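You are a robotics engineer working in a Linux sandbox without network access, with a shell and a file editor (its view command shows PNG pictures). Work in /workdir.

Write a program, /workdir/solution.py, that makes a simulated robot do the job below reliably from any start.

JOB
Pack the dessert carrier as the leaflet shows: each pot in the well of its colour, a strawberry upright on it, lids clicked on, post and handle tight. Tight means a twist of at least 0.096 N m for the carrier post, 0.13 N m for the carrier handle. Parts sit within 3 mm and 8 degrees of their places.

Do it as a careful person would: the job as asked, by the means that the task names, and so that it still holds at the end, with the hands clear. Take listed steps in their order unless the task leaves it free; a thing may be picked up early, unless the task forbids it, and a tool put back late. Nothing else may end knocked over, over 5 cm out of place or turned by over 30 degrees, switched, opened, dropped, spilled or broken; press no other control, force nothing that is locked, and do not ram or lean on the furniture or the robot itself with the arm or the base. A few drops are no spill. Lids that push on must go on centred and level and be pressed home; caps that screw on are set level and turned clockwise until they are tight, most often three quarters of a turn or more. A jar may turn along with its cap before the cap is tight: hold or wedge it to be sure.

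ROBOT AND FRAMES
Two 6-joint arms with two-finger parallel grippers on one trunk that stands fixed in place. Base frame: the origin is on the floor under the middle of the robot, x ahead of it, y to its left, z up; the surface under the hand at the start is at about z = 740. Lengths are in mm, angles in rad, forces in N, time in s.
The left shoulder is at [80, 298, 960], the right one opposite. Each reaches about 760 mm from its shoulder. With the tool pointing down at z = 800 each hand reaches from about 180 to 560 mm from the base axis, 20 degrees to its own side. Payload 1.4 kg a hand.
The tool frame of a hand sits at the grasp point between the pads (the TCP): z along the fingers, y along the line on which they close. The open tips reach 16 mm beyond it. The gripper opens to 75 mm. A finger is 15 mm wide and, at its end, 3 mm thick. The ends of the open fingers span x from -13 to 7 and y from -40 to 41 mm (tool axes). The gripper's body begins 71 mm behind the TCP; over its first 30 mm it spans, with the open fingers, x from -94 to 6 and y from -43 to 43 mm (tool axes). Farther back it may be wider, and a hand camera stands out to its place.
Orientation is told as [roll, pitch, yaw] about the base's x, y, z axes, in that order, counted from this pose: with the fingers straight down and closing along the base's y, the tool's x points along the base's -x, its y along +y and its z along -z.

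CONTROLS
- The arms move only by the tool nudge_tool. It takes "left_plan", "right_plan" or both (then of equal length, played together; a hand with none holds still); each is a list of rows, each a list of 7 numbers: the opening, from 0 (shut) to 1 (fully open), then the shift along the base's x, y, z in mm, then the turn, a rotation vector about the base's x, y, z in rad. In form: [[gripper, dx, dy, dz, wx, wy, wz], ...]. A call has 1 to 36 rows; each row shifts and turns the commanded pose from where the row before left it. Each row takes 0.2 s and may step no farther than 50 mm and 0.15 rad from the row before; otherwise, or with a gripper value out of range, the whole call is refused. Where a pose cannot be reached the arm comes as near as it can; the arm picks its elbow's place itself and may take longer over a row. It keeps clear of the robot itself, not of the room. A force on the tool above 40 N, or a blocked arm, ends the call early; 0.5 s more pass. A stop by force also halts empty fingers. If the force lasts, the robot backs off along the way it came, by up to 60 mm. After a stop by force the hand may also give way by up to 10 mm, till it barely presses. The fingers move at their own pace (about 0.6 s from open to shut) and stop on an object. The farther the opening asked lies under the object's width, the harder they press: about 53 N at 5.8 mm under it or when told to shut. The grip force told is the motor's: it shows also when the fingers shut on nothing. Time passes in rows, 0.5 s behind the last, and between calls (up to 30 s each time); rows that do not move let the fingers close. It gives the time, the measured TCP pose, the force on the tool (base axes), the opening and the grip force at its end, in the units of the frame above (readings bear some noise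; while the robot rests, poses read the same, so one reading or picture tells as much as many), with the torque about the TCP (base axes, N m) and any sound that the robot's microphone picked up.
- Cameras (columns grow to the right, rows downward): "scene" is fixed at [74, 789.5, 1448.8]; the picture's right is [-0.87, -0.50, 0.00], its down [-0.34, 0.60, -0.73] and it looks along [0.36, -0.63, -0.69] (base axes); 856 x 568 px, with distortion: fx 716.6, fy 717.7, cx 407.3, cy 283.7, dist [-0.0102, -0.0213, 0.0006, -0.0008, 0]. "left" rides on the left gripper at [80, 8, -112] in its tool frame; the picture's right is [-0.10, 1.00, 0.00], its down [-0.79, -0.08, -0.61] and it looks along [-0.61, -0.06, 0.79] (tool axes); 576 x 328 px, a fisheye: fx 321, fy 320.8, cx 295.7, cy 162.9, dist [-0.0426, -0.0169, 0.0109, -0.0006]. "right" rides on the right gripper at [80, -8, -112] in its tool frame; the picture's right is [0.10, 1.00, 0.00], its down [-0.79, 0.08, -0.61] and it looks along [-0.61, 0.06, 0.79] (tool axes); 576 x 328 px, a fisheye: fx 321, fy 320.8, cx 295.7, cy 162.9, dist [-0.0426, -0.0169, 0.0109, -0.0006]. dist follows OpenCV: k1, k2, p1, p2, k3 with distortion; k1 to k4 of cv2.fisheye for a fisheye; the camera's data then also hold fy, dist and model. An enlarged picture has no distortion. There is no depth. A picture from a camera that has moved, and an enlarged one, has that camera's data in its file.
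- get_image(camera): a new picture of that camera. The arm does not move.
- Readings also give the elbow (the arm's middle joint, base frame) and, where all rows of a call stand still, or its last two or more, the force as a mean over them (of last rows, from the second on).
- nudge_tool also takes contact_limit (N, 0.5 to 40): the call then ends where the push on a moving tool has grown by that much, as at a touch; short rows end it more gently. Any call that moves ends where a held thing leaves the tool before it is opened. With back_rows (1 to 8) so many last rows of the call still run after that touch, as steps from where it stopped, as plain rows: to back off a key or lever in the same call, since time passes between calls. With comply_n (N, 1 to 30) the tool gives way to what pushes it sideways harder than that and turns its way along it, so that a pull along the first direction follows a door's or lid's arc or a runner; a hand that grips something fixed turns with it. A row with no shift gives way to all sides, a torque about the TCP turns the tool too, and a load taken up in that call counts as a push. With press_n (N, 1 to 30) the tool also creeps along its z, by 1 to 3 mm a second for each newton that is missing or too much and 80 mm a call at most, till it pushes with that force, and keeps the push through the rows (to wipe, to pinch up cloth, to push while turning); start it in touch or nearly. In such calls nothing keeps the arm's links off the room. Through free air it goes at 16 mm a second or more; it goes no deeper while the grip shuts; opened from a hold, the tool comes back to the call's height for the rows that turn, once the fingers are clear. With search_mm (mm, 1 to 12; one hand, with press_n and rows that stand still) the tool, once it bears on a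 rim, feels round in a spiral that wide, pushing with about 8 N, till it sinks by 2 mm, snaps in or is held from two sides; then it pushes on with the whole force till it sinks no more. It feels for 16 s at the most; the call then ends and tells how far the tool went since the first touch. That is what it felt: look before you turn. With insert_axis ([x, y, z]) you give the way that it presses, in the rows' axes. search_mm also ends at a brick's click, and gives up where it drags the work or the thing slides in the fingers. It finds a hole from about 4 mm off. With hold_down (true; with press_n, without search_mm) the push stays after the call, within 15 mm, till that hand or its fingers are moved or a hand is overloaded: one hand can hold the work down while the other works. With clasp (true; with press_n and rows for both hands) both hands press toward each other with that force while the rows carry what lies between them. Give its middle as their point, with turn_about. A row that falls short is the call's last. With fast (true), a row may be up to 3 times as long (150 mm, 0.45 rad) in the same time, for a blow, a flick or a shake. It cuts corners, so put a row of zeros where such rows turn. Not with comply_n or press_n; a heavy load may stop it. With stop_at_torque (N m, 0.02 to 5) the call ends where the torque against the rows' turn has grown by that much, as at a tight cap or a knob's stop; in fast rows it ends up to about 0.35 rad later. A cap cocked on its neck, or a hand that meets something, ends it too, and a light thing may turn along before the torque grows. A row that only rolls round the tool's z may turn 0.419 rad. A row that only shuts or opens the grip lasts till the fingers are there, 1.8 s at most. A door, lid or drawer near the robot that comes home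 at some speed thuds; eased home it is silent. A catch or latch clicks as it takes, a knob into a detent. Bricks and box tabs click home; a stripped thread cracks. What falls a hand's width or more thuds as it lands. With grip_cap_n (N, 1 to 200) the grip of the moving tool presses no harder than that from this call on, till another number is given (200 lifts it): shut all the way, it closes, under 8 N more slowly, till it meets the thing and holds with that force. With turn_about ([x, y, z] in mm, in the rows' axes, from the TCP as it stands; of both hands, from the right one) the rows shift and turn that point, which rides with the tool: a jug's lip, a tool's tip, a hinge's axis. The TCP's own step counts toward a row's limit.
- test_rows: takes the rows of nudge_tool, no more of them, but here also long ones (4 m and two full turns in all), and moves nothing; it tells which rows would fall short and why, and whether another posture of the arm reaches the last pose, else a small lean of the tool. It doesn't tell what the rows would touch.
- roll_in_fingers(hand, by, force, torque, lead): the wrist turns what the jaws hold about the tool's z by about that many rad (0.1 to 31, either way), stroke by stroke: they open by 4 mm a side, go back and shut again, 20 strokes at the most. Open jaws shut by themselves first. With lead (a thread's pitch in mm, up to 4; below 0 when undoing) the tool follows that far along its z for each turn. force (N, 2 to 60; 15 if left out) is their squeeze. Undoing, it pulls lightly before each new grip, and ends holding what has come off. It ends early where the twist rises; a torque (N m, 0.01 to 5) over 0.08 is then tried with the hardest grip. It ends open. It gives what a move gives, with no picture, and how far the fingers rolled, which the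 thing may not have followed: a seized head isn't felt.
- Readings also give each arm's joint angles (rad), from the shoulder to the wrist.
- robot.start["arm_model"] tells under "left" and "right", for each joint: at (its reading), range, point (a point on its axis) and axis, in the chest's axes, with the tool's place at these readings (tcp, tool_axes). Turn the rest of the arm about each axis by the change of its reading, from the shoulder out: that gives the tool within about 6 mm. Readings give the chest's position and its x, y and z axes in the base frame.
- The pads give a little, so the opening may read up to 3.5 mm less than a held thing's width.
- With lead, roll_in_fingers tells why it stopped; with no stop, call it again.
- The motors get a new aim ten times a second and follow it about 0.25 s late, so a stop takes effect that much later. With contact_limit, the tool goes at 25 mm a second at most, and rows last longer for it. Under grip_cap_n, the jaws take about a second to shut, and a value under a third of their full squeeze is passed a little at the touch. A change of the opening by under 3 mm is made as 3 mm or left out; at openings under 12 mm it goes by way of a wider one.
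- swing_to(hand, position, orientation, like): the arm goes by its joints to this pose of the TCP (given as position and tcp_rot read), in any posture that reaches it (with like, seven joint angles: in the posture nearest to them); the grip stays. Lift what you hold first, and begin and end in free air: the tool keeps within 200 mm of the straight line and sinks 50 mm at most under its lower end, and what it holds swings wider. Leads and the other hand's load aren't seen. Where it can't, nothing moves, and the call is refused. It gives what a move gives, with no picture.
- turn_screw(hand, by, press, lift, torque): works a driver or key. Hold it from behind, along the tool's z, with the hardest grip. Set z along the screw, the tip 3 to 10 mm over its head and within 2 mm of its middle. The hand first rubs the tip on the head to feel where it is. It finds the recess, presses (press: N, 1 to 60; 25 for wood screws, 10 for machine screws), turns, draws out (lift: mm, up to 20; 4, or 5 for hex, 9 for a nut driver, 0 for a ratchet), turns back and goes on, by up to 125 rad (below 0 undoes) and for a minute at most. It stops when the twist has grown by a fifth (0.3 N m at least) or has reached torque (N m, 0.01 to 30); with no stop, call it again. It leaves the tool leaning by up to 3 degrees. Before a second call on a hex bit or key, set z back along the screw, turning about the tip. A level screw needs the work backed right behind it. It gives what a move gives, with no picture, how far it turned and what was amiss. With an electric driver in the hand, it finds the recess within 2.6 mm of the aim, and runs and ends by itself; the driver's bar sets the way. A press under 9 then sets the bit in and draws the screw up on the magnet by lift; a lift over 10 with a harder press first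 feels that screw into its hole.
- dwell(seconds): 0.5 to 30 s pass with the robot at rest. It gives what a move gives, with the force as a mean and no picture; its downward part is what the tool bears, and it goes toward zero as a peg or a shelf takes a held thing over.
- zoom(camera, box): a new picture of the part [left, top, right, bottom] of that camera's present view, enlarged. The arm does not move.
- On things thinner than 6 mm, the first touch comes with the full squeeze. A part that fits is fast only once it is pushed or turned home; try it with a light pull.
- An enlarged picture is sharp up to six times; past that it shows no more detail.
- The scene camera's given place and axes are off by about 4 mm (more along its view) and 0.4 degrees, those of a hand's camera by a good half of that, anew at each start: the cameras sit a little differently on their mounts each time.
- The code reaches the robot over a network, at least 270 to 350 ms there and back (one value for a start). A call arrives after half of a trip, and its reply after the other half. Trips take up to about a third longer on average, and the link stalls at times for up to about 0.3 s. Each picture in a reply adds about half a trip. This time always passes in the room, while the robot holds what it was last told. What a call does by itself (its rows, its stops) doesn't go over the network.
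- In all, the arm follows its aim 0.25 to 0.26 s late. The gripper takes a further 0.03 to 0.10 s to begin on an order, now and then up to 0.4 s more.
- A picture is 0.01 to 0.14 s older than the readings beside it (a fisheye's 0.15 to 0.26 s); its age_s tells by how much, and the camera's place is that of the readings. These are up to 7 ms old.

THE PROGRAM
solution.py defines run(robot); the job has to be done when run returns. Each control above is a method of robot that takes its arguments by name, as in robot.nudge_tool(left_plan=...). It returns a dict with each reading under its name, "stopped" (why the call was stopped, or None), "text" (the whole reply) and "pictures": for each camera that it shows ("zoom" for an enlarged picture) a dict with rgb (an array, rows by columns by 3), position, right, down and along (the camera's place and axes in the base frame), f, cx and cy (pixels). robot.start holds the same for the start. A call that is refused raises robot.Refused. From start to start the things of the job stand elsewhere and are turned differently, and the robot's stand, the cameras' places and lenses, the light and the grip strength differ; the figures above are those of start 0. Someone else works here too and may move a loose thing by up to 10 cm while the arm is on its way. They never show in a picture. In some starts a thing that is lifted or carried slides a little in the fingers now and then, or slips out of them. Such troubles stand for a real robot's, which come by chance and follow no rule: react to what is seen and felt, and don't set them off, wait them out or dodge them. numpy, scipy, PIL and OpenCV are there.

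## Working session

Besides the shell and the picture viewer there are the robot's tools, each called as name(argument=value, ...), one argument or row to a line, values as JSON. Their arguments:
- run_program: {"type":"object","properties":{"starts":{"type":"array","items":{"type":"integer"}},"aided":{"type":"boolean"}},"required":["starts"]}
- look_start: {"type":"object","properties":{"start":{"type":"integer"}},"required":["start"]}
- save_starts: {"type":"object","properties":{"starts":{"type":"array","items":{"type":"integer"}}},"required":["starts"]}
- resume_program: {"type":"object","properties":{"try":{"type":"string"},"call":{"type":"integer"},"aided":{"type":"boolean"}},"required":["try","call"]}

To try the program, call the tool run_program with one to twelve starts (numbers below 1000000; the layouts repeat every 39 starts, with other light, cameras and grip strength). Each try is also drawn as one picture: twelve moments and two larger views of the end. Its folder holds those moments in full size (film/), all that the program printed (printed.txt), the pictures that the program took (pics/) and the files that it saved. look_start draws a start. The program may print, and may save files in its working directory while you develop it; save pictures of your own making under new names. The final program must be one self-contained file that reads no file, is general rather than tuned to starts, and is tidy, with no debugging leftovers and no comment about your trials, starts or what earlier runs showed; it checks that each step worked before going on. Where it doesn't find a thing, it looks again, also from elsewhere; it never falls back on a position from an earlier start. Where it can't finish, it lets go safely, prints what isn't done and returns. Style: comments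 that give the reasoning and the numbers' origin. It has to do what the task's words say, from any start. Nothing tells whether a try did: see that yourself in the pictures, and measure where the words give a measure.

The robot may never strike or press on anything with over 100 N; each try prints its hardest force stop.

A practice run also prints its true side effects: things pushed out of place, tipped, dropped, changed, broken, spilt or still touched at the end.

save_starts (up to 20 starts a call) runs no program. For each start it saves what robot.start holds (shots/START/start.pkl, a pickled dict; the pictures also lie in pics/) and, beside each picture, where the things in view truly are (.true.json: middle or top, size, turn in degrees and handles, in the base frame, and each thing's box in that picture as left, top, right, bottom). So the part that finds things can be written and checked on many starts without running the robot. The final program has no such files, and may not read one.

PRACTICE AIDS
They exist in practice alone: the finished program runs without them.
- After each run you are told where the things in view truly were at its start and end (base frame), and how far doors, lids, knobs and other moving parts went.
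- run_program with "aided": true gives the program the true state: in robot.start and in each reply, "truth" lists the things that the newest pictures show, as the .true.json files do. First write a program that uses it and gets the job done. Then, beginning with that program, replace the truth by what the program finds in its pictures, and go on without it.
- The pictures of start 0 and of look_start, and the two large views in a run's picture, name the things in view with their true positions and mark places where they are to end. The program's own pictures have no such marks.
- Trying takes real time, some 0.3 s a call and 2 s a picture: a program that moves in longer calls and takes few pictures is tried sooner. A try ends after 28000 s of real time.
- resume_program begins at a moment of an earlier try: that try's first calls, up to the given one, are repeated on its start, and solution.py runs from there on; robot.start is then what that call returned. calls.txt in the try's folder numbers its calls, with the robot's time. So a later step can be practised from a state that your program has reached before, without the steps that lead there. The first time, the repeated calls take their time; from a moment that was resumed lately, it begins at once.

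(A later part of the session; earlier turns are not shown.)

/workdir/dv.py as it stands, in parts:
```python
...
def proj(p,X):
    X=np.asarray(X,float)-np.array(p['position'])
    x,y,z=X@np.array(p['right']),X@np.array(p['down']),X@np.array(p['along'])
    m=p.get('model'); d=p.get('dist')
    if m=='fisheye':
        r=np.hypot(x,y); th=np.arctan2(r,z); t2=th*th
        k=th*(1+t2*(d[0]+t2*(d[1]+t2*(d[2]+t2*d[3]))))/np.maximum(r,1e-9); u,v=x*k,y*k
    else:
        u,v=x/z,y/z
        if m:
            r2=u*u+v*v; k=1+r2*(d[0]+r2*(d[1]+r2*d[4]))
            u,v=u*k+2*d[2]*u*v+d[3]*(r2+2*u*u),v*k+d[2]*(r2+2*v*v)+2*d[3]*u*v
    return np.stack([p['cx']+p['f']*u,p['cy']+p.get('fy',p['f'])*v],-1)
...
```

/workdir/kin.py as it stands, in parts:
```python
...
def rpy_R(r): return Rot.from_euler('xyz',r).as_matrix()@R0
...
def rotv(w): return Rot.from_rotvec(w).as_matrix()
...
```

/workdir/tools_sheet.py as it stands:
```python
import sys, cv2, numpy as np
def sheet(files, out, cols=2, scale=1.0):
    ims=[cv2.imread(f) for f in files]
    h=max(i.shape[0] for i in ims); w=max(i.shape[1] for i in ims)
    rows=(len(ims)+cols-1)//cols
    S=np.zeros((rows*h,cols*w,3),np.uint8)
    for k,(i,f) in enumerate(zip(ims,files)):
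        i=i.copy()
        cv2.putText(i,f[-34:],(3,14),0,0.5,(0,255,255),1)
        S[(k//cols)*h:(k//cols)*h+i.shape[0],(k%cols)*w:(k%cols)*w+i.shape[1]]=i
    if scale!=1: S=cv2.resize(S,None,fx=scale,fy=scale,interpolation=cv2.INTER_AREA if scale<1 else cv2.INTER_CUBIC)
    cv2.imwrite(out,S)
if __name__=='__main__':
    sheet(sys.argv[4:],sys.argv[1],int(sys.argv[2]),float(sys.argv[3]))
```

run_program(
  starts=[0,8],
)

```text
start 0: the program ran to its end; ended at 8 s after 10 calls; force stops 0; side effects: none; picture: runs/006_start0/film.png
truly, at the start (base frame, mm): carrier base middle [488.0, 64.0, 754.0], turned -92.0 degrees; strawberry fluff pot middle [663.0, 312.0, 770.0], turned -180.0 degrees; small strawberry middle [439.0, 270.0, 755.0], turned -127.0 degrees; lemon fluff pot middle [571.0, 352.0, 770.0], turned -135.0 degrees; small strawberry middle [432.0, 215.0, 755.0], turned -5.0 degrees; chocolate fluff pot middle [645.0, 6.0, 770.0], turned 83.0 degrees; small strawberry middle [565.0, 448.0, 755.0], turned -69.0 degrees; blueberry fluff pot middle [357.0, 500.0, 770.0], turned -40.0 degrees; small strawberry middle [318.0, 46.0, 755.0], turned -50.0 degrees; cool pack middle [485.0, 478.0, 774.0], turned 92.0 degrees; keeper disc middle [699.0, -265.0, 749.0], turned -178.0 degrees; dome lid middle [324.0, -103.0, 759.0], turned -53.0 degrees; dome lid middle [561.0, -159.0, 759.0], turned -169.0 degrees; dome lid middle [437.0, -160.0, 759.0], turned 138.0 degrees; dome lid middle [329.0, -231.0, 759.0], turned -142.0 degrees; carrier post middle [338.0, -329.0, 808.0], turned -96.0 degrees
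truly, at the end (base frame, mm): carrier base middle [488.0, 64.0, 754.0], turned -92.0 degrees; strawberry fluff pot middle [663.0, 312.0, 770.0], turned -180.0 degrees; small strawberry middle [439.0, 270.0, 755.0], turned -127.0 degrees; lemon fluff pot middle [571.0, 352.0, 770.0], turned -135.0 degrees; small strawberry middle [432.0, 215.0, 755.0], turned -5.0 degrees; chocolate fluff pot middle [645.0, 6.0, 770.0], turned 83.0 degrees; small strawberry middle [565.0, 448.0, 755.0], turned -69.0 degrees; blueberry fluff pot middle [357.0, 500.0, 770.0], turned -40.0 degrees; small strawberry middle [318.0, 46.0, 755.0], turned -50.0 degrees; cool pack middle [485.0, 478.0, 774.0], turned 92.0 degrees; keeper disc middle [699.0, -265.0, 749.0], turned -178.0 degrees; dome lid middle [324.0, -103.0, 759.0], turned -53.0 degrees; dome lid middle [561.0, -159.0, 759.0], turned -169.0 degrees; dome lid middle [437.0, -160.0, 759.0], turned 138.0 degrees; dome lid middle [329.0, -231.0, 759.0], turned -142.0 degrees; carrier post middle [338.0, -329.0, 808.0], turned -96.0 degrees

start 8: the program ran to its end; ended at 6 s after 9 calls; force stops 0; side effects: none; picture: runs/006_start8/film.png
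truly, at the start (base frame, mm): carrier base middle [375.0, -35.0, 754.0], turned -55.0 degrees; strawberry fluff pot middle [319.0, 392.0, 770.0], turned 106.0 degrees; small strawberry middle [405.0, 167.0, 755.0], turned 113.0 degrees; lemon fluff pot middle [532.0, 290.0, 770.0], turned -57.0 degrees; small strawberry middle [331.0, 208.0, 761.0], turned -43.0 degrees; chocolate fluff pot middle [530.0, 202.0, 770.0], turned 109.0 degrees; small strawberry middle [406.0, 347.0, 755.0], turned 98.0 degrees; blueberry fluff pot middle [566.0, 83.0, 770.0], turned -14.0 degrees; small strawberry middle [240.0, 144.0, 755.0], turned 15.0 degrees; cool pack middle [466.0, 431.0, 774.0], turned -56.0 degrees; keeper disc middle [560.0, -286.0, 749.0], turned -91.0 degrees; dome lid middle [241.0, -230.0, 759.0], turned 107.0 degrees; dome lid middle [282.0, -340.0, 759.0], turned -97.0 degrees; dome lid middle [380.0, -216.0, 759.0], turned -90.0 degrees; dome lid middle [405.0, -320.0, 759.0], turned 50.0 degrees; carrier post middle [358.0, -481.0, 808.0], turned -71.0 degrees
truly, at the end (base frame, mm): carrier base middle [375.0, -35.0, 754.0], turned -55.0 degrees; strawberry fluff pot middle [319.0, 392.0, 770.0], turned 106.0 degrees; small strawberry middle [405.0, 167.0, 755.0], turned 113.0 degrees; lemon fluff pot middle [532.0, 290.0, 770.0], turned -57.0 degrees; small strawberry middle [331.0, 208.0, 761.0], turned -43.0 degrees; chocolate fluff pot middle [530.0, 202.0, 770.0], turned 109.0 degrees; small strawberry middle [406.0, 347.0, 755.0], turned 98.0 degrees; blueberry fluff pot middle [566.0, 83.0, 770.0], turned -14.0 degrees; small strawberry middle [240.0, 144.0, 755.0], turned 15.0 degrees; cool pack middle [466.0, 431.0, 774.0], turned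 -56.0 degrees; keeper disc middle [560.0, -286.0, 749.0], turned -91.0 degrees; dome lid middle [241.0, -230.0, 759.0], turned 107.0 degrees; dome lid middle [282.0, -340.0, 759.0], turned -97.0 degrees; dome lid middle [380.0, -216.0, 759.0], turned -90.0 degrees; dome lid middle [405.0, -320.0, 759.0], turned 50.0 degrees; carrier post middle [358.0, -481.0, 808.0], turned -71.0 degrees
```

```bash
cd /workdir; ls -la --time-style=full-iso runs/00[67]*/pics/*zoom.png | awk '{print $7,$9}'; python3 tools_sheet.py v/a.png 3 0.75 runs/006*/pics/*zoom.png;  python3 tools_sheet.py v/b.png 3 0.75 runs/007*/pics/*zoom.png
```

```text
00:00:00.000000000 runs/006_start0/pics/002_zoom.png
00:00:00.000000000 runs/006_start0/pics/003_zoom.png
00:00:00.000000000 runs/006_start0/pics/004_zoom.png
00:00:00.000000000 runs/006_start0/pics/005_zoom.png
00:00:00.000000000 runs/006_start0/pics/006_zoom.png
00:00:00.000000000 runs/006_start0/pics/008_zoom.png
00:00:00.000000000 runs/006_start0/pics/009_zoom.png
00:00:00.000000000 runs/006_start0/pics/010_zoom.png
00:00:00.000000000 runs/006_start0/pics/011_zoom.png
00:00:00.000000000 runs/006_start8/pics/002_zoom.png
00:00:00.000000000 runs/006_start8/pics/003_zoom.png
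00:00:00.000000000 runs/006_start8/pics/004_zoom.png
00:00:00.000000000 runs/006_start8/pics/005_zoom.png
00:00:00.000000000 runs/006_start8/pics/006_zoom.png
00:00:00.000000000 runs/006_start8/pics/007_zoom.png
00:00:00.000000000 runs/006_start8/pics/008_zoom.png
00:00:00.000000000 runs/006_start8/pics/009_zoom.png[ WARN:0@0.013] global loadsave.cpp:275 findDecoder imread_('runs/007*/pics/*zoom.png'): can't open/read file: check file path/integrity
Traceback (most recent call last):
  File "/workdir/tools_sheet.py", line 14, in <module>
    sheet(sys.argv[4:],sys.argv[1],int(sys.argv[2]),float(sys.argv[3]))
    ~~~~~^^^^^^^^^^^^^^^^^^^^^^^^^^^^^^^^^^^^^^^^^^^^^^^^^^^^^^^^^^^^^^
  File "/workdir/tools_sheet.py", line 4, in sheet
    h=max(i.shape[0] for i in ims); w=max(i.shape[1] for i in ims)
  File "/workdir/tools_sheet.py", line 4, in <genexpr>
    h=max(i.shape[0] for i in ims); w=max(i.shape[1] for i in ims)
          ^^^^^^^
AttributeError: 'NoneType' object has no attribute 'shape'
```

View /workdir/v/a.png

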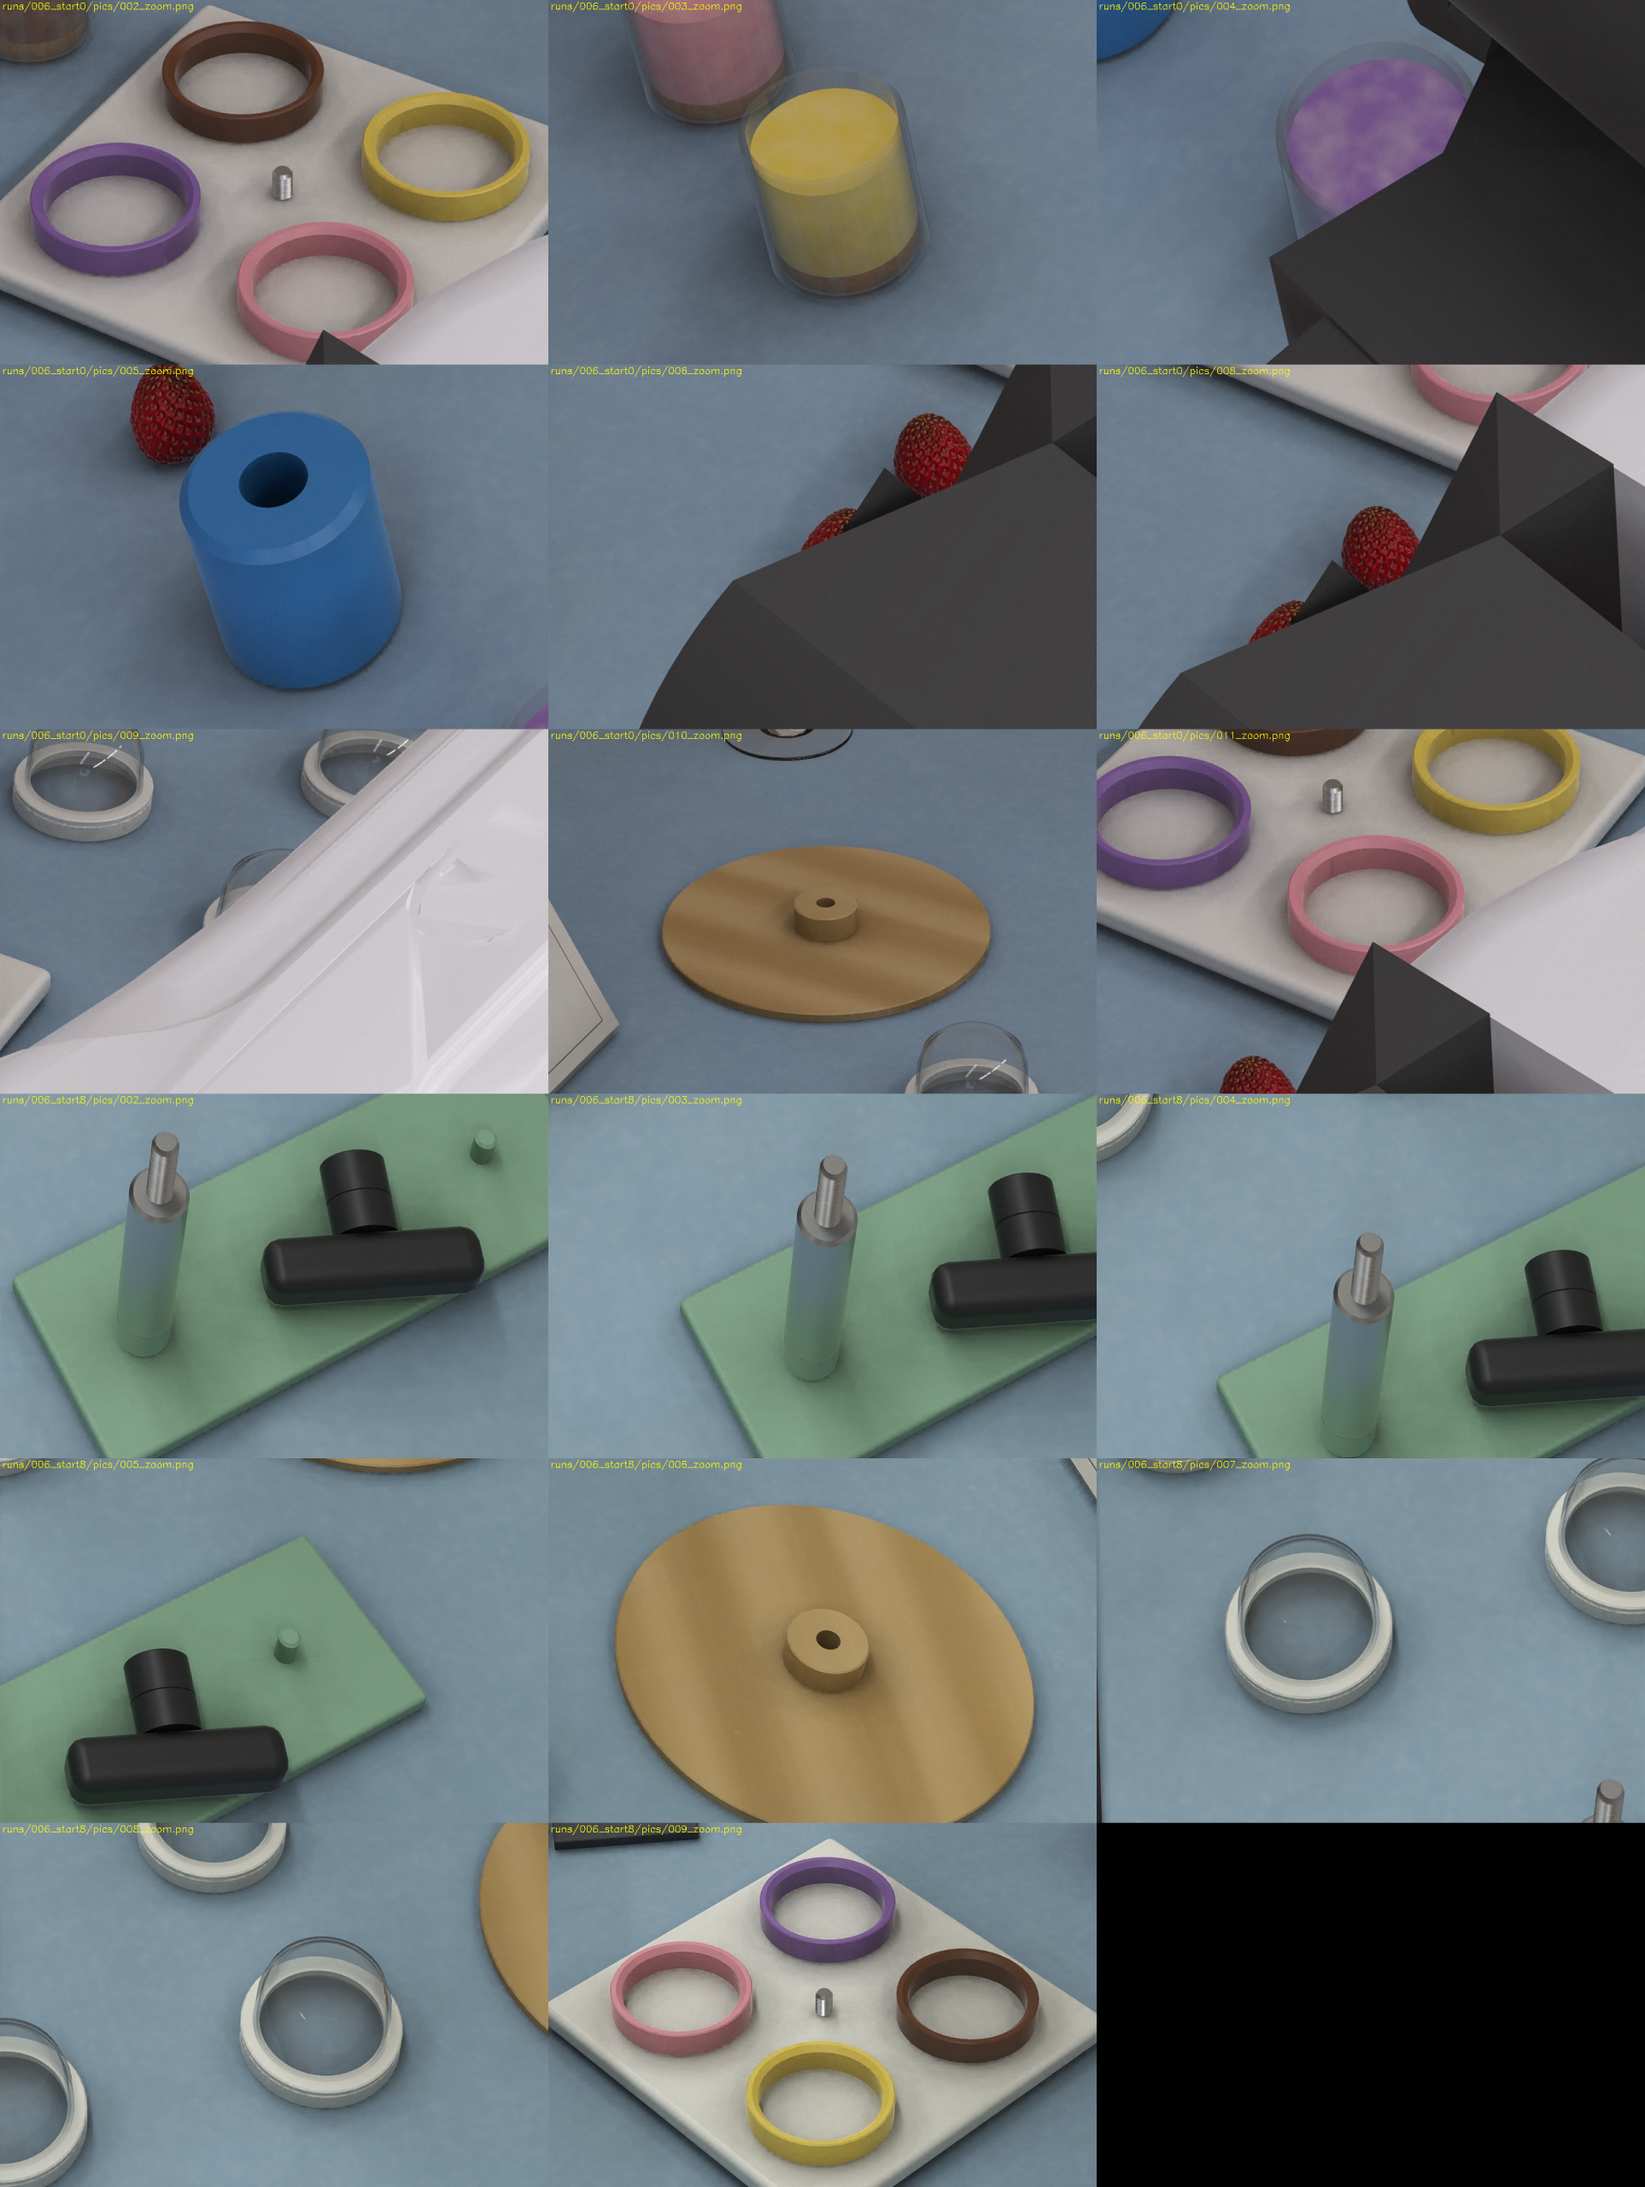

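View /workdir/v/b.png

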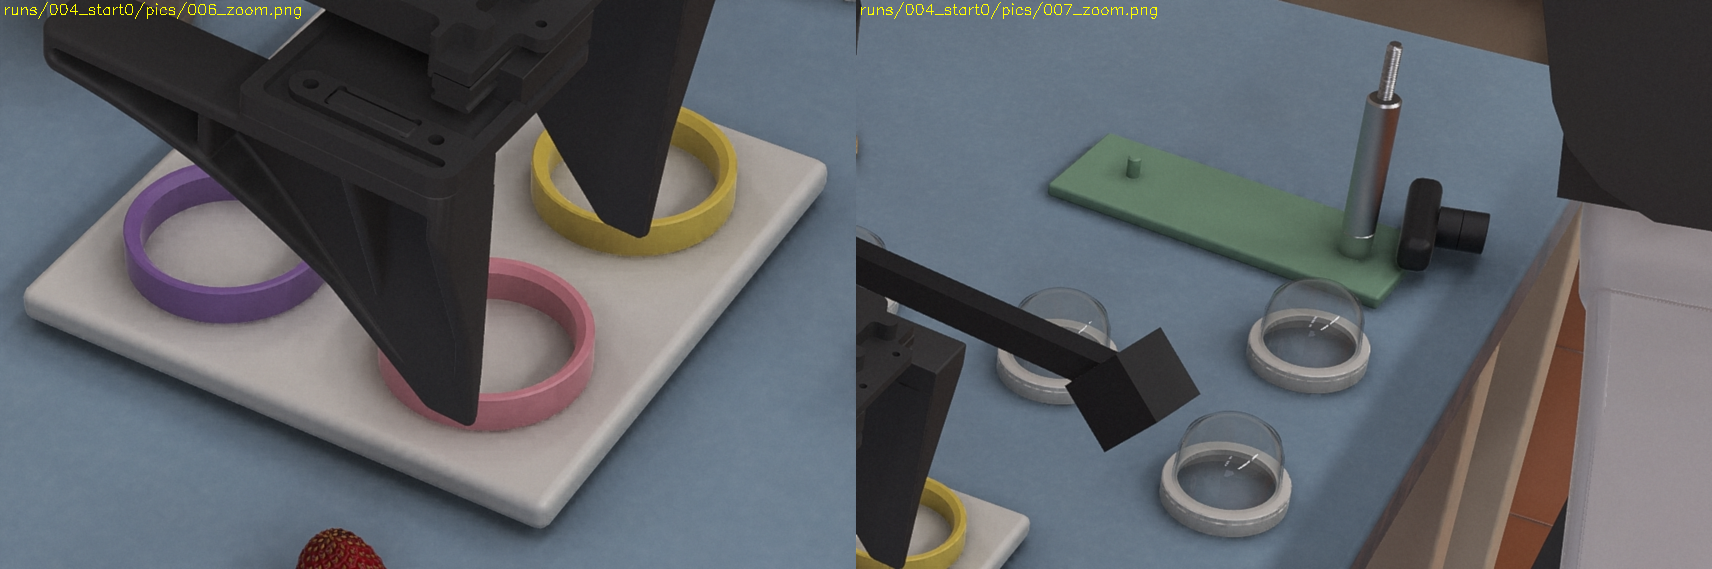

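```bash
cd /workdir; cat > fit0.py <<'E'
import numpy as np, cv2, pickle
from scipy.optimize import least_squares
from scipy.ndimage import map_coordinates, gaussian_filter1d
from kin import *
from dv import proj
np.set_printoptions(linewidth=200,suppress=True,precision=2)
A=np.linspace(0,2*np.pi,120,endpoint=False)
def circ(r,z,c=(0,0)): return np.stack([c[0]+r*np.cos(A),c[1]+r*np.sin(A),np.full(len(A),z)],1)
def flat(C,X,ref):
    d=ref-C; d/=np.linalg.norm(d); a=np.cross(d,[0.3,0.9,0.1]); a/=np.linalg.norm(a); b=np.cross(d,a)
    Y=X-C; return (np.stack([Y@a,Y@b],1)/(Y@d)[:,None]*1000).astype(np.float32)
def hull_idx(C,X,n=60):
    P=flat(C,X,X.mean(0)); h=cv2.convexHull(P,returnPoints=False)[:,0]; h2=np.roll(h,-1)
    l=np.linalg.norm(P[h2]-P[h],axis=1); s=np.r_[0,np.cumsum(l)]; t=(np.arange(n)+.5)*s[-1]/n
    k=np.searchsorted(s,t)-1; return h[k],h2[k],(t-s[k])/l[k]
def hole_idx(C,X,m,step=2):
    P=flat(C,X,X.mean(0)); n=len(A); I=[];J=[]
    for a in range(m):
        for i in range(0,n,step):
            if all(cv2.pointPolygonTest(P[b*n:(b+1)*n],tuple(map(float,P[a*n+i])),False)>0 for b in range(m) if b!=a): I.append(a*n+i);J.append(a*n+(i+1)%n)
    return np.array(I,int),np.array(J,int),np.zeros(len(I))
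def feat(rgb,kind):
    x=rgb.astype(np.float32)
    if kind=='chroma': return x-x.mean(2,keepdims=True)
    if kind=='log': l=np.log(x+12); return 60*(l-l.mean(2,keepdims=True))
    return x
def edges(F,uv,nrm,R,sig=0.7):
    s=np.arange(-R,R+.01,0.25 if R<8 else 0.5); P=uv[:,None]+nrm[:,None]*s[None,:,None]
    tg=np.stack([-nrm[:,1],nrm[:,0]],1)[:,None]
    V=sum(np.stack([map_coordinates(F[...,c],[(P+k*tg)[...,1],(P+k*tg)[...,0]],order=1,mode='nearest') for c in range(3)],-1) for k in(-1,0,1))/3
    G=np.linalg.norm(gaussian_filter1d(V,sig/(s[1]-s[0]),axis=1,order=1),axis=2)/(s[1]-s[0])
    k=np.argmax((G*np.exp(-.5*(s/R)**2))[:,1:-1],1)+1; i=np.arange(len(k))
    for _ in range(3): k=np.clip(k+(G[i,k+1]>G[i,k])*1-(G[i,k-1]>G[i,k])*1,1,len(s)-2)
    a,b,c=G[i,k-1],G[i,k],G[i,k+1]; d=np.clip(.5*(a-c)/np.minimum(a-2*b+c,-1e-6),-1,1)
    H,W=F.shape[:2]; ok=(uv[:,0]>3)&(uv[:,1]>3)&(uv[:,0]<W-4)&(uv[:,1]<H-4)
    return s[k]+d*(s[1]-s[0]),b*ok
def fit(pics,model,x0,sd,Rs,gmin=3,mask=None,draw=None):
    """model(x,k)->(cam, [(X,kind,feat)])"""
    x=np.array(x0,float); Fs=[{k:feat(p['rgb'],k) for k in('chroma','rgb','log')} for p in pics]
    for R in Rs:
        obs=[]
        for k,p in enumerate(pics):
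            cam,parts=model(x,k)
            for j,(X,kind,ft) in enumerate(parts):
                I,J,t=hull_idx(cam['position'],X) if kind=='hull' else hole_idx(cam['position'],X,len(X)//len(A))
                if not len(I): continue
                uv=proj(cam,X[I]+(X[J]-X[I])*t[:,None]); d=proj(cam,X[I]+(X[J]-X[I])*(t[:,None]+.01))-uv; d/=np.linalg.norm(d,axis=1)[:,None]; n=np.stack([d[:,1],-d[:,0]],1)
                o,g=edges(Fs[k][ft],uv,n,R); ok=g>gmin
                if mask is not None: ok&=mask(k,uv)
                obs.append((k,j,I[ok],J[ok],t[ok],(uv+n*o[:,None])[ok],n[ok]))
        def res(x):
            M=[model(x,k) for k in range(len(pics))]; r=[]
            for k,j,I,J,t,uv,n in obs:
                X=M[k][1][j][0]; r.append(((proj(M[k][0],X[I]+(X[J]-X[I])*t[:,None])-uv)*n).sum(1))
            return np.r_[np.concatenate(r),(x-x0)/sd*0.3]
        s=least_squares(res,x,loss='cauchy',f_scale=max(0.3,R/8),x_scale=np.array(sd,float),max_nfev=15); x=s.x
    r=res(x)[:-len(x)]
    if draw:
        ims=[]
        for k,p in enumerate(pics):
            z=2 if p['rgb'].shape[1]<600 else 1
            im=cv2.resize(p['rgb'][...,::-1].copy(),None,fx=z,fy=z,interpolation=cv2.INTER_CUBIC); cam,parts=model(x,k)
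            for kk,j,I,J,t,uv,n in obs:
                if kk==k:
                    X=parts[j][0]
                    for u in proj(cam,X[I]+(X[J]-X[I])*t[:,None]): cv2.circle(im,(int(((u[0]+.5)*z-.5)*16),int(((u[1]+.5)*z-.5)*16)),16,(0,255,0),-1,cv2.LINE_AA,4)
            ims.append(im)
        cv2.imwrite(draw,np.hstack(ims))
    return x,np.median(abs(r))*1.48,len(r)
def base_parts(x,y,yaw,d,ro,ri,z0,z1,c=0.7,ch=2,plate=True):
    Q=rotv([0,0,yaw]); P=[]
    for a,b in((1,1),(1,-1),(-1,1),(-1,-1)):
        o=np.array([x,y,740])+Q@[a*d,b*d,0]
        P.append((np.vstack([circ(ro,z0),circ(ro,z1-c),circ(ro-c,z1)])+o,'hull','log'))
        P.append((np.vstack([circ(ri,z0),circ(ri,z1-ch),circ(ri+ch,z1)])+o,'hole','log'))
    return P
E
cat > m1.py <<'E'
from fit0 import *
import sys
def Z(s,k): return [r['pictures']['zoom'] for n,_,r in pickle.load(open(f'runs/006_start{s}/log.pkl','rb')) if n==k][0]
for s,(x,y,yaw) in((8,(375,-35,-55)),(0,(488,64,-92))):
    p=Z(s,'base'); 
    def model(v,k):
        return p,base_parts(*v[:8])+[(np.vstack([circ(v[8],v[6]),circ(v[8],v[9]-1),circ(v[8]-1,v[9])])+[v[0],v[1],740],'hull','rgb')]
    best=[]
    for dx in(-8,0,8):
      for dy in(-8,0,8):
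        best.append(fit([p],model,[x+dx,y+dy,np.radians(yaw),50,33,28,14,26,4,28],[30,30,.1,.01,.01,.01,.01,.01,.01,.01],[30,15]))
    v=min(best,key=lambda b:b[1]/b[2])[0]
    print(fit([p],model,v,[30,30,.1,5,5,5,5,5,3,.01],[15,8,4,3],draw=f'v/m{s}.png'))
E
python3 m1.py; python3 tools_sheet.py v/a.png 2 1 v/m8.png v/m0.png
```

```text
(array([373.24, -40.59,  -0.96,  47.21,  32.99,  27.96,  21.83,  34.49,   0.4 ,  28.  ]), np.float64(0.8350915989372272), 469)
(array([485.04,  63.85,  -1.59,  46.77,  32.65,  27.59,  16.39,  28.84,   3.95,  28.  ]), np.float64(0.7751724973648534), 445)
```

View /workdir/v/a.png

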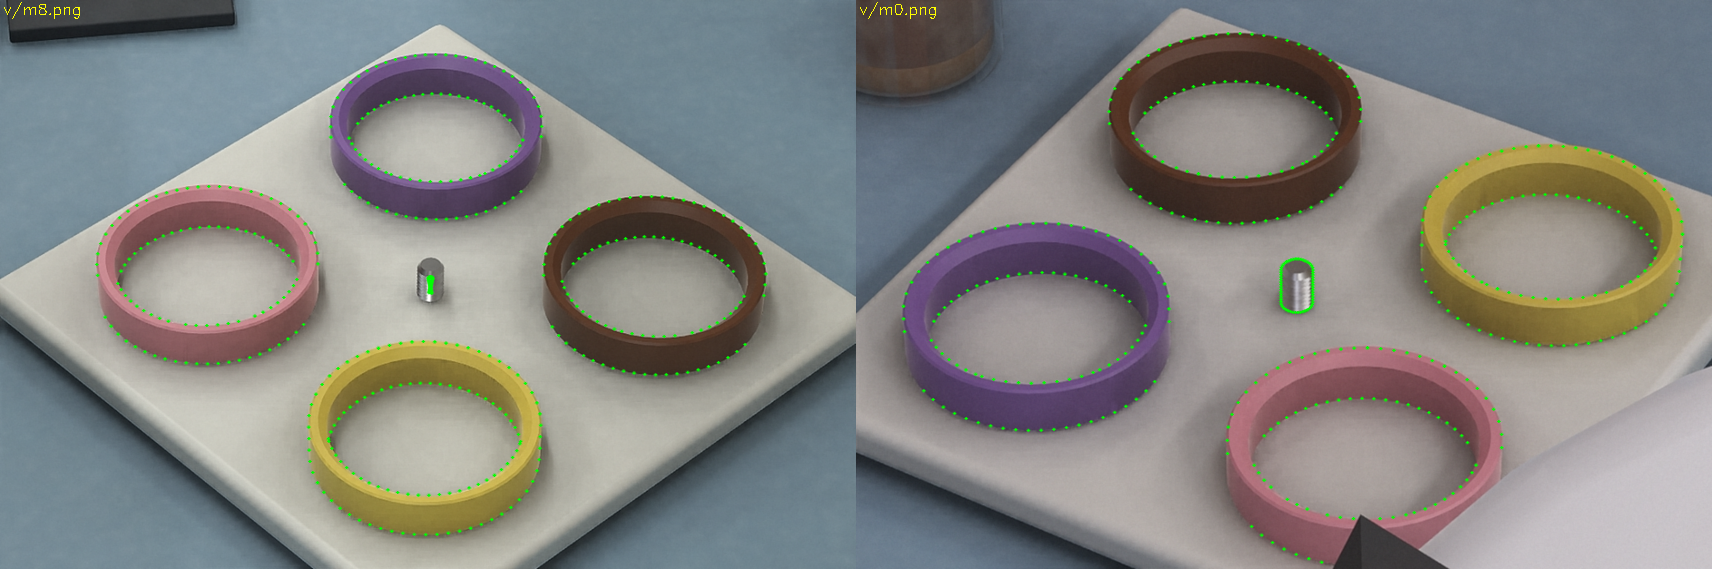

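```bash
cd /workdir; cat >> fit0.py <<'E'
def rbox(hx,hy,hz,r,n=5):
    a=np.linspace(0,np.pi/2,n); S=np.array([[np.cos(e)*np.cos(z),np.cos(e)*np.sin(z),np.sin(e)] for e in a for z in a])*r+[hx-r,hy-r,hz-r]
    return np.vstack([S*[i,j,k] for i in(1,-1) for j in(1,-1) for k in(1,-1)])
def moved(p,v,piv=None):
    Q=rotv(v[3:6]); piv=p['position'] if piv is None else piv
    return dict(p,position=piv+Q@(p['position']-piv)+v[:3],right=Q@p['right'],down=Q@p['down'],along=Q@p['along'])
def lum(rgb): return rgb.astype(np.float32).max(2)
E
cat > m2.py <<'E'
from fit0 import *
def Z(s,k): return [r['pictures']['zoom'] for n,_,r in pickle.load(open(f'runs/006_start{s}/log.pkl','rb')) if n==k][0]
for s,v0 in((8,[373.24, -40.59,  -0.96,  47.21,  32.99,  27.96,  21.83,  34.49,0.5,2]),(0,[485.04,  63.85,  -1.59,  46.77,  32.65,  27.59,  16.39,  28.84,0.5,2])):
    p=Z(s,'base'); 
    def model(v,k):
        return p,base_parts(*v[:10])+[(rbox(95,95,8,v[10])@rotv([0,0,v[2]]).T+[v[0],v[1],740+v[6]-8],'hull','log')]
    print(fit([p],model,v0+[3],[30,30,.1,5,5,5,10,10,1,1,2],[15,8,4,3],draw=f'v/m{s}.png'))
L=pickle.load(open('runs/005_start2/log.pkl','rb')); h='right'
mask=cv2.dilate((np.max([lum(r['pictures'][h]['rgb']) for n,k,r in L if n=='get_image' and h in r['pictures']],0)<100).astype(np.uint8),np.ones((9,9)))
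P=base_parts(466,-43,np.radians(-87),46.7,32.6,27.6,16,28.3)+[(rbox(95,95,8,3)@rotv([0,0,np.radians(-87)]).T+[466,-43,748],'hull','log')]
out=[]; last=None; prev=np.zeros(6)
for n,k,r in L[1:]:
    if n=='nudge_tool': last=r
    if n=='get_image' and h in r['pictures']:
        p=r['pictures'][h]; 
        Rc=np.array([p['right'],p['down'],p['along']]).T
        M=lambda k,uv: mask[np.clip(uv[:,1],0,327).astype(int),np.clip(uv[:,0],0,575).astype(int)]==0
        v,e,m=fit([p],lambda v,k:(moved(p,v),P),np.zeros(6),[10]*3+[.1]*3,[20,12,6,3,2],gmin=2,mask=M,draw=f'v/h{len(out):02d}.png')
        Q=rotv(v[3:]); Rt=rpy_R(last[h+'_tcp_rot']); tcp=np.array(last[h+'_position'])
        print(len(out),'cam',v[:3],'rot',np.degrees(v[3:]),'tool-frame rot',np.degrees(Rt.T@v[3:]),'tcp',v[:3]+Q@(tcp-p['position'])-(tcp-p['position']),round(e,2),m)
        out.append((p,v,last))
pickle.dump(out,open('v/ex1fit.pkl','wb'))
E
python3 m2.py; python3 tools_sheet.py v/a.png 3 0.5 v/h0[0-8].png
```

```text
(array([373.71, -37.45,  -0.96,  47.45,  32.98,  27.89,  18.94,  32.18,   0.82,   3.28,   2.44]), np.float64(0.43925057953670466), 439)
(array([493.06,  49.67,  -1.59,  47.67,  33.23,  27.89,   2.93,  15.43,   0.19,   2.63,   2.27]), np.float64(0.45997764828847165), 411)
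0 cam [-2.86  5.34 -2.3 ] rot [-0.8  -1.23 -1.22] tool-frame rot [ 1.27 -0.73  1.22] tcp [ 0.48  2.38 -1.53] 0.47 491
1 cam [-1.8   4.2  -1.01] rot [-0.92 -0.81 -1.01] tool-frame rot [ 1.2  -0.27  1.01] tcp [ 0.51  1.29 -0.8 ] 0.5 439
2 cam [-0.51  1.33 -4.18] rot [-0.8  -1.22 -1.02] tool-frame rot [ 0.86 -1.21  0.99] tcp [ 1.98 -1.67 -2.55] 0.51 473
3 cam [-2.75  2.37 -3.18] rot [-0.41 -1.47 -1.43] tool-frame rot [ 1.47 -0.51  1.41] tcp [ 1.87  0.6  -2.67] 0.46 435
4 cam [-3.42  6.56  1.  ] rot [-1.04 -0.82 -1.11] tool-frame rot [0.8  1.01 1.15] tcp [-0.32  4.77 -0.57] 0.46 411
5 cam [-0.48 -0.66 -1.41] rot [-0.22 -0.81 -0.66] tool-frame rot [ 0.81 -0.53  0.44] tcp [ 1.47 -1.93 -0.5 ] 0.53 290
6 cam [-1.34  2.43 -0.35] rot [-0.64 -0.3  -0.95] tool-frame rot [1.03 0.11 0.57] tcp [ 0.18  0.19 -0.67] 0.65 285
7 cam [-1.51  5.13 -1.24] rot [-0.67 -1.23 -0.98] tool-frame rot [ 1.25 -0.66  0.98] tcp [ 1.85  2.69 -0.47] 0.63 462
8 cam [-2.71  5.23  2.64] rot [-1.15 -0.23 -1.3 ] tool-frame rot [1.38 0.46 0.98] tcp [-0.96  1.7   1.72] 0.58 505
9 cam [-0.83  0.31 -6.2 ] rot [-1.02 -1.46 -1.02] tool-frame rot [ 0.09 -1.8   0.98] tcp [ 1.28 -2.99 -3.6 ] 0.53 472
10 cam [-2.03  6.05 -1.68] rot [-1.23 -0.85 -1.34] tool-frame rot [ 1.44 -0.2   1.39] tcp [ 0.62  2.13 -1.62] 0.55 466
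11 cam [-2.44  5.01 -2.44] rot [-1.04 -1.21 -0.92] tool-frame rot [ 1.47 -0.55  0.96] tcp [ 0.61  1.91 -1.83] 0.5 470
12 cam [-2.98  4.73 -2.74] rot [-0.97 -1.34 -0.9 ] tool-frame rot [ 1.47 -0.7   0.94] tcp [ 0.34  1.78 -1.93] 0.53 469
13 cam [-2.94  4.75 -2.68] rot [-0.95 -1.35 -0.92] tool-frame rot [ 1.46 -0.72  0.97] tcp [ 0.41  1.83 -1.85] 0.51 469
14 cam [-2.88  4.39 -2.85] rot [-0.85 -1.46 -0.92] tool-frame rot [ 1.44 -0.87  0.94] tcp [ 0.66  1.66 -1.78] 0.5 469
15 cam [-2.59  4.31 -2.73] rot [-0.88 -1.4  -0.92] tool-frame rot [ 1.44 -0.8   0.94] tcp [ 0.83  1.52 -1.74] 0.5 469
16 cam [-1.02  4.36 -2.05] rot [-0.96 -0.99 -1.02] tool-frame rot [ 1.3  -0.4   1.04] tcp [ 1.67  1.3  -1.6 ] 0.53 469
17 cam [-2.5   3.97 -2.74] rot [-0.9  -1.35 -0.96] tool-frame rot [ 1.43 -0.74  0.98] tcp [ 0.84  1.09 -1.84] 0.51 470
18 cam [-1.82  4.33 -2.7 ] rot [-1.04 -1.16 -1.  ] tool-frame rot [ 1.45 -0.51  1.03] tcp [ 1.19  1.14 -2.13] 0.49 466
19 cam [-1.58  3.34 -2.55] rot [-1.03 -1.23 -1.1 ] tool-frame rot [ 1.47 -0.57  1.14] tcp [ 1.65  0.05 -1.9 ] 0.5 467
20 cam [-0.88  3.02 -2.48] rot [-0.98 -1.08 -1.23] tool-frame rot [ 1.34 -0.46  1.27] tcp [ 2.14 -0.31 -1.97] 0.57 468
21 cam [-1.76  4.11 -2.2 ] rot [-1.12 -1.19 -1.09] tool-frame rot [ 1.53 -0.49  1.13] tcp [ 1.38  0.66 -1.66] 0.58 468
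22 cam [-2.06  4.62 -2.17] rot [-1.13 -1.13 -1.04] tool-frame rot [ 1.51 -0.44  1.08] tcp [ 0.93  1.19 -1.7 ] 0.57 468
23 cam [-2.03  4.37 -2.53] rot [-1.08 -1.22 -1.02] tool-frame rot [ 1.5  -0.54  1.06] tcp [ 1.11  1.09 -1.93] 0.5 469
24 cam [-1.97  4.35 -2.79] rot [-1.03 -1.29 -1.06] tool-frame rot [ 1.5  -0.62  1.1 ] tcp [ 1.34  1.11 -2.07] 0.52 469
25 cam [-1.92  4.27 -3.02] rot [-0.96 -1.35 -1.02] tool-frame rot [ 1.47 -0.72  1.06] tcp [ 1.5   1.21 -2.19] 0.49 469
26 cam [-2.37  4.23 -2.91] rot [-1.01 -1.39 -1.  ] tool-frame rot [ 1.53 -0.72  1.04] tcp [ 1.1   1.1  -2.08] 0.52 468
27 cam [-2.26  4.39 -2.67] rot [-1.01 -1.22 -0.95] tool-frame rot [ 1.45 -0.58  0.99] tcp [ 0.86  1.32 -2.01] 0.5 468
28 cam [-2.19  4.33 -2.59] rot [-1.06 -1.21 -1.01] tool-frame rot [ 1.49 -0.54  1.05] tcp [ 0.93  1.09 -1.99] 0.52 469
29 cam [-1.89  4.25 -2.44] rot [-1.05 -1.16 -1.  ] tool-frame rot [ 1.46 -0.5   1.03] tcp [ 1.12  1.04 -1.89] 0.52 469
30 cam [-1.36  5.29 -1.6 ] rot [-1.28 -0.99 -1.08] tool-frame rot [ 1.57 -0.24  1.12] tcp [ 1.37  1.53 -1.4 ] 0.56 469
```

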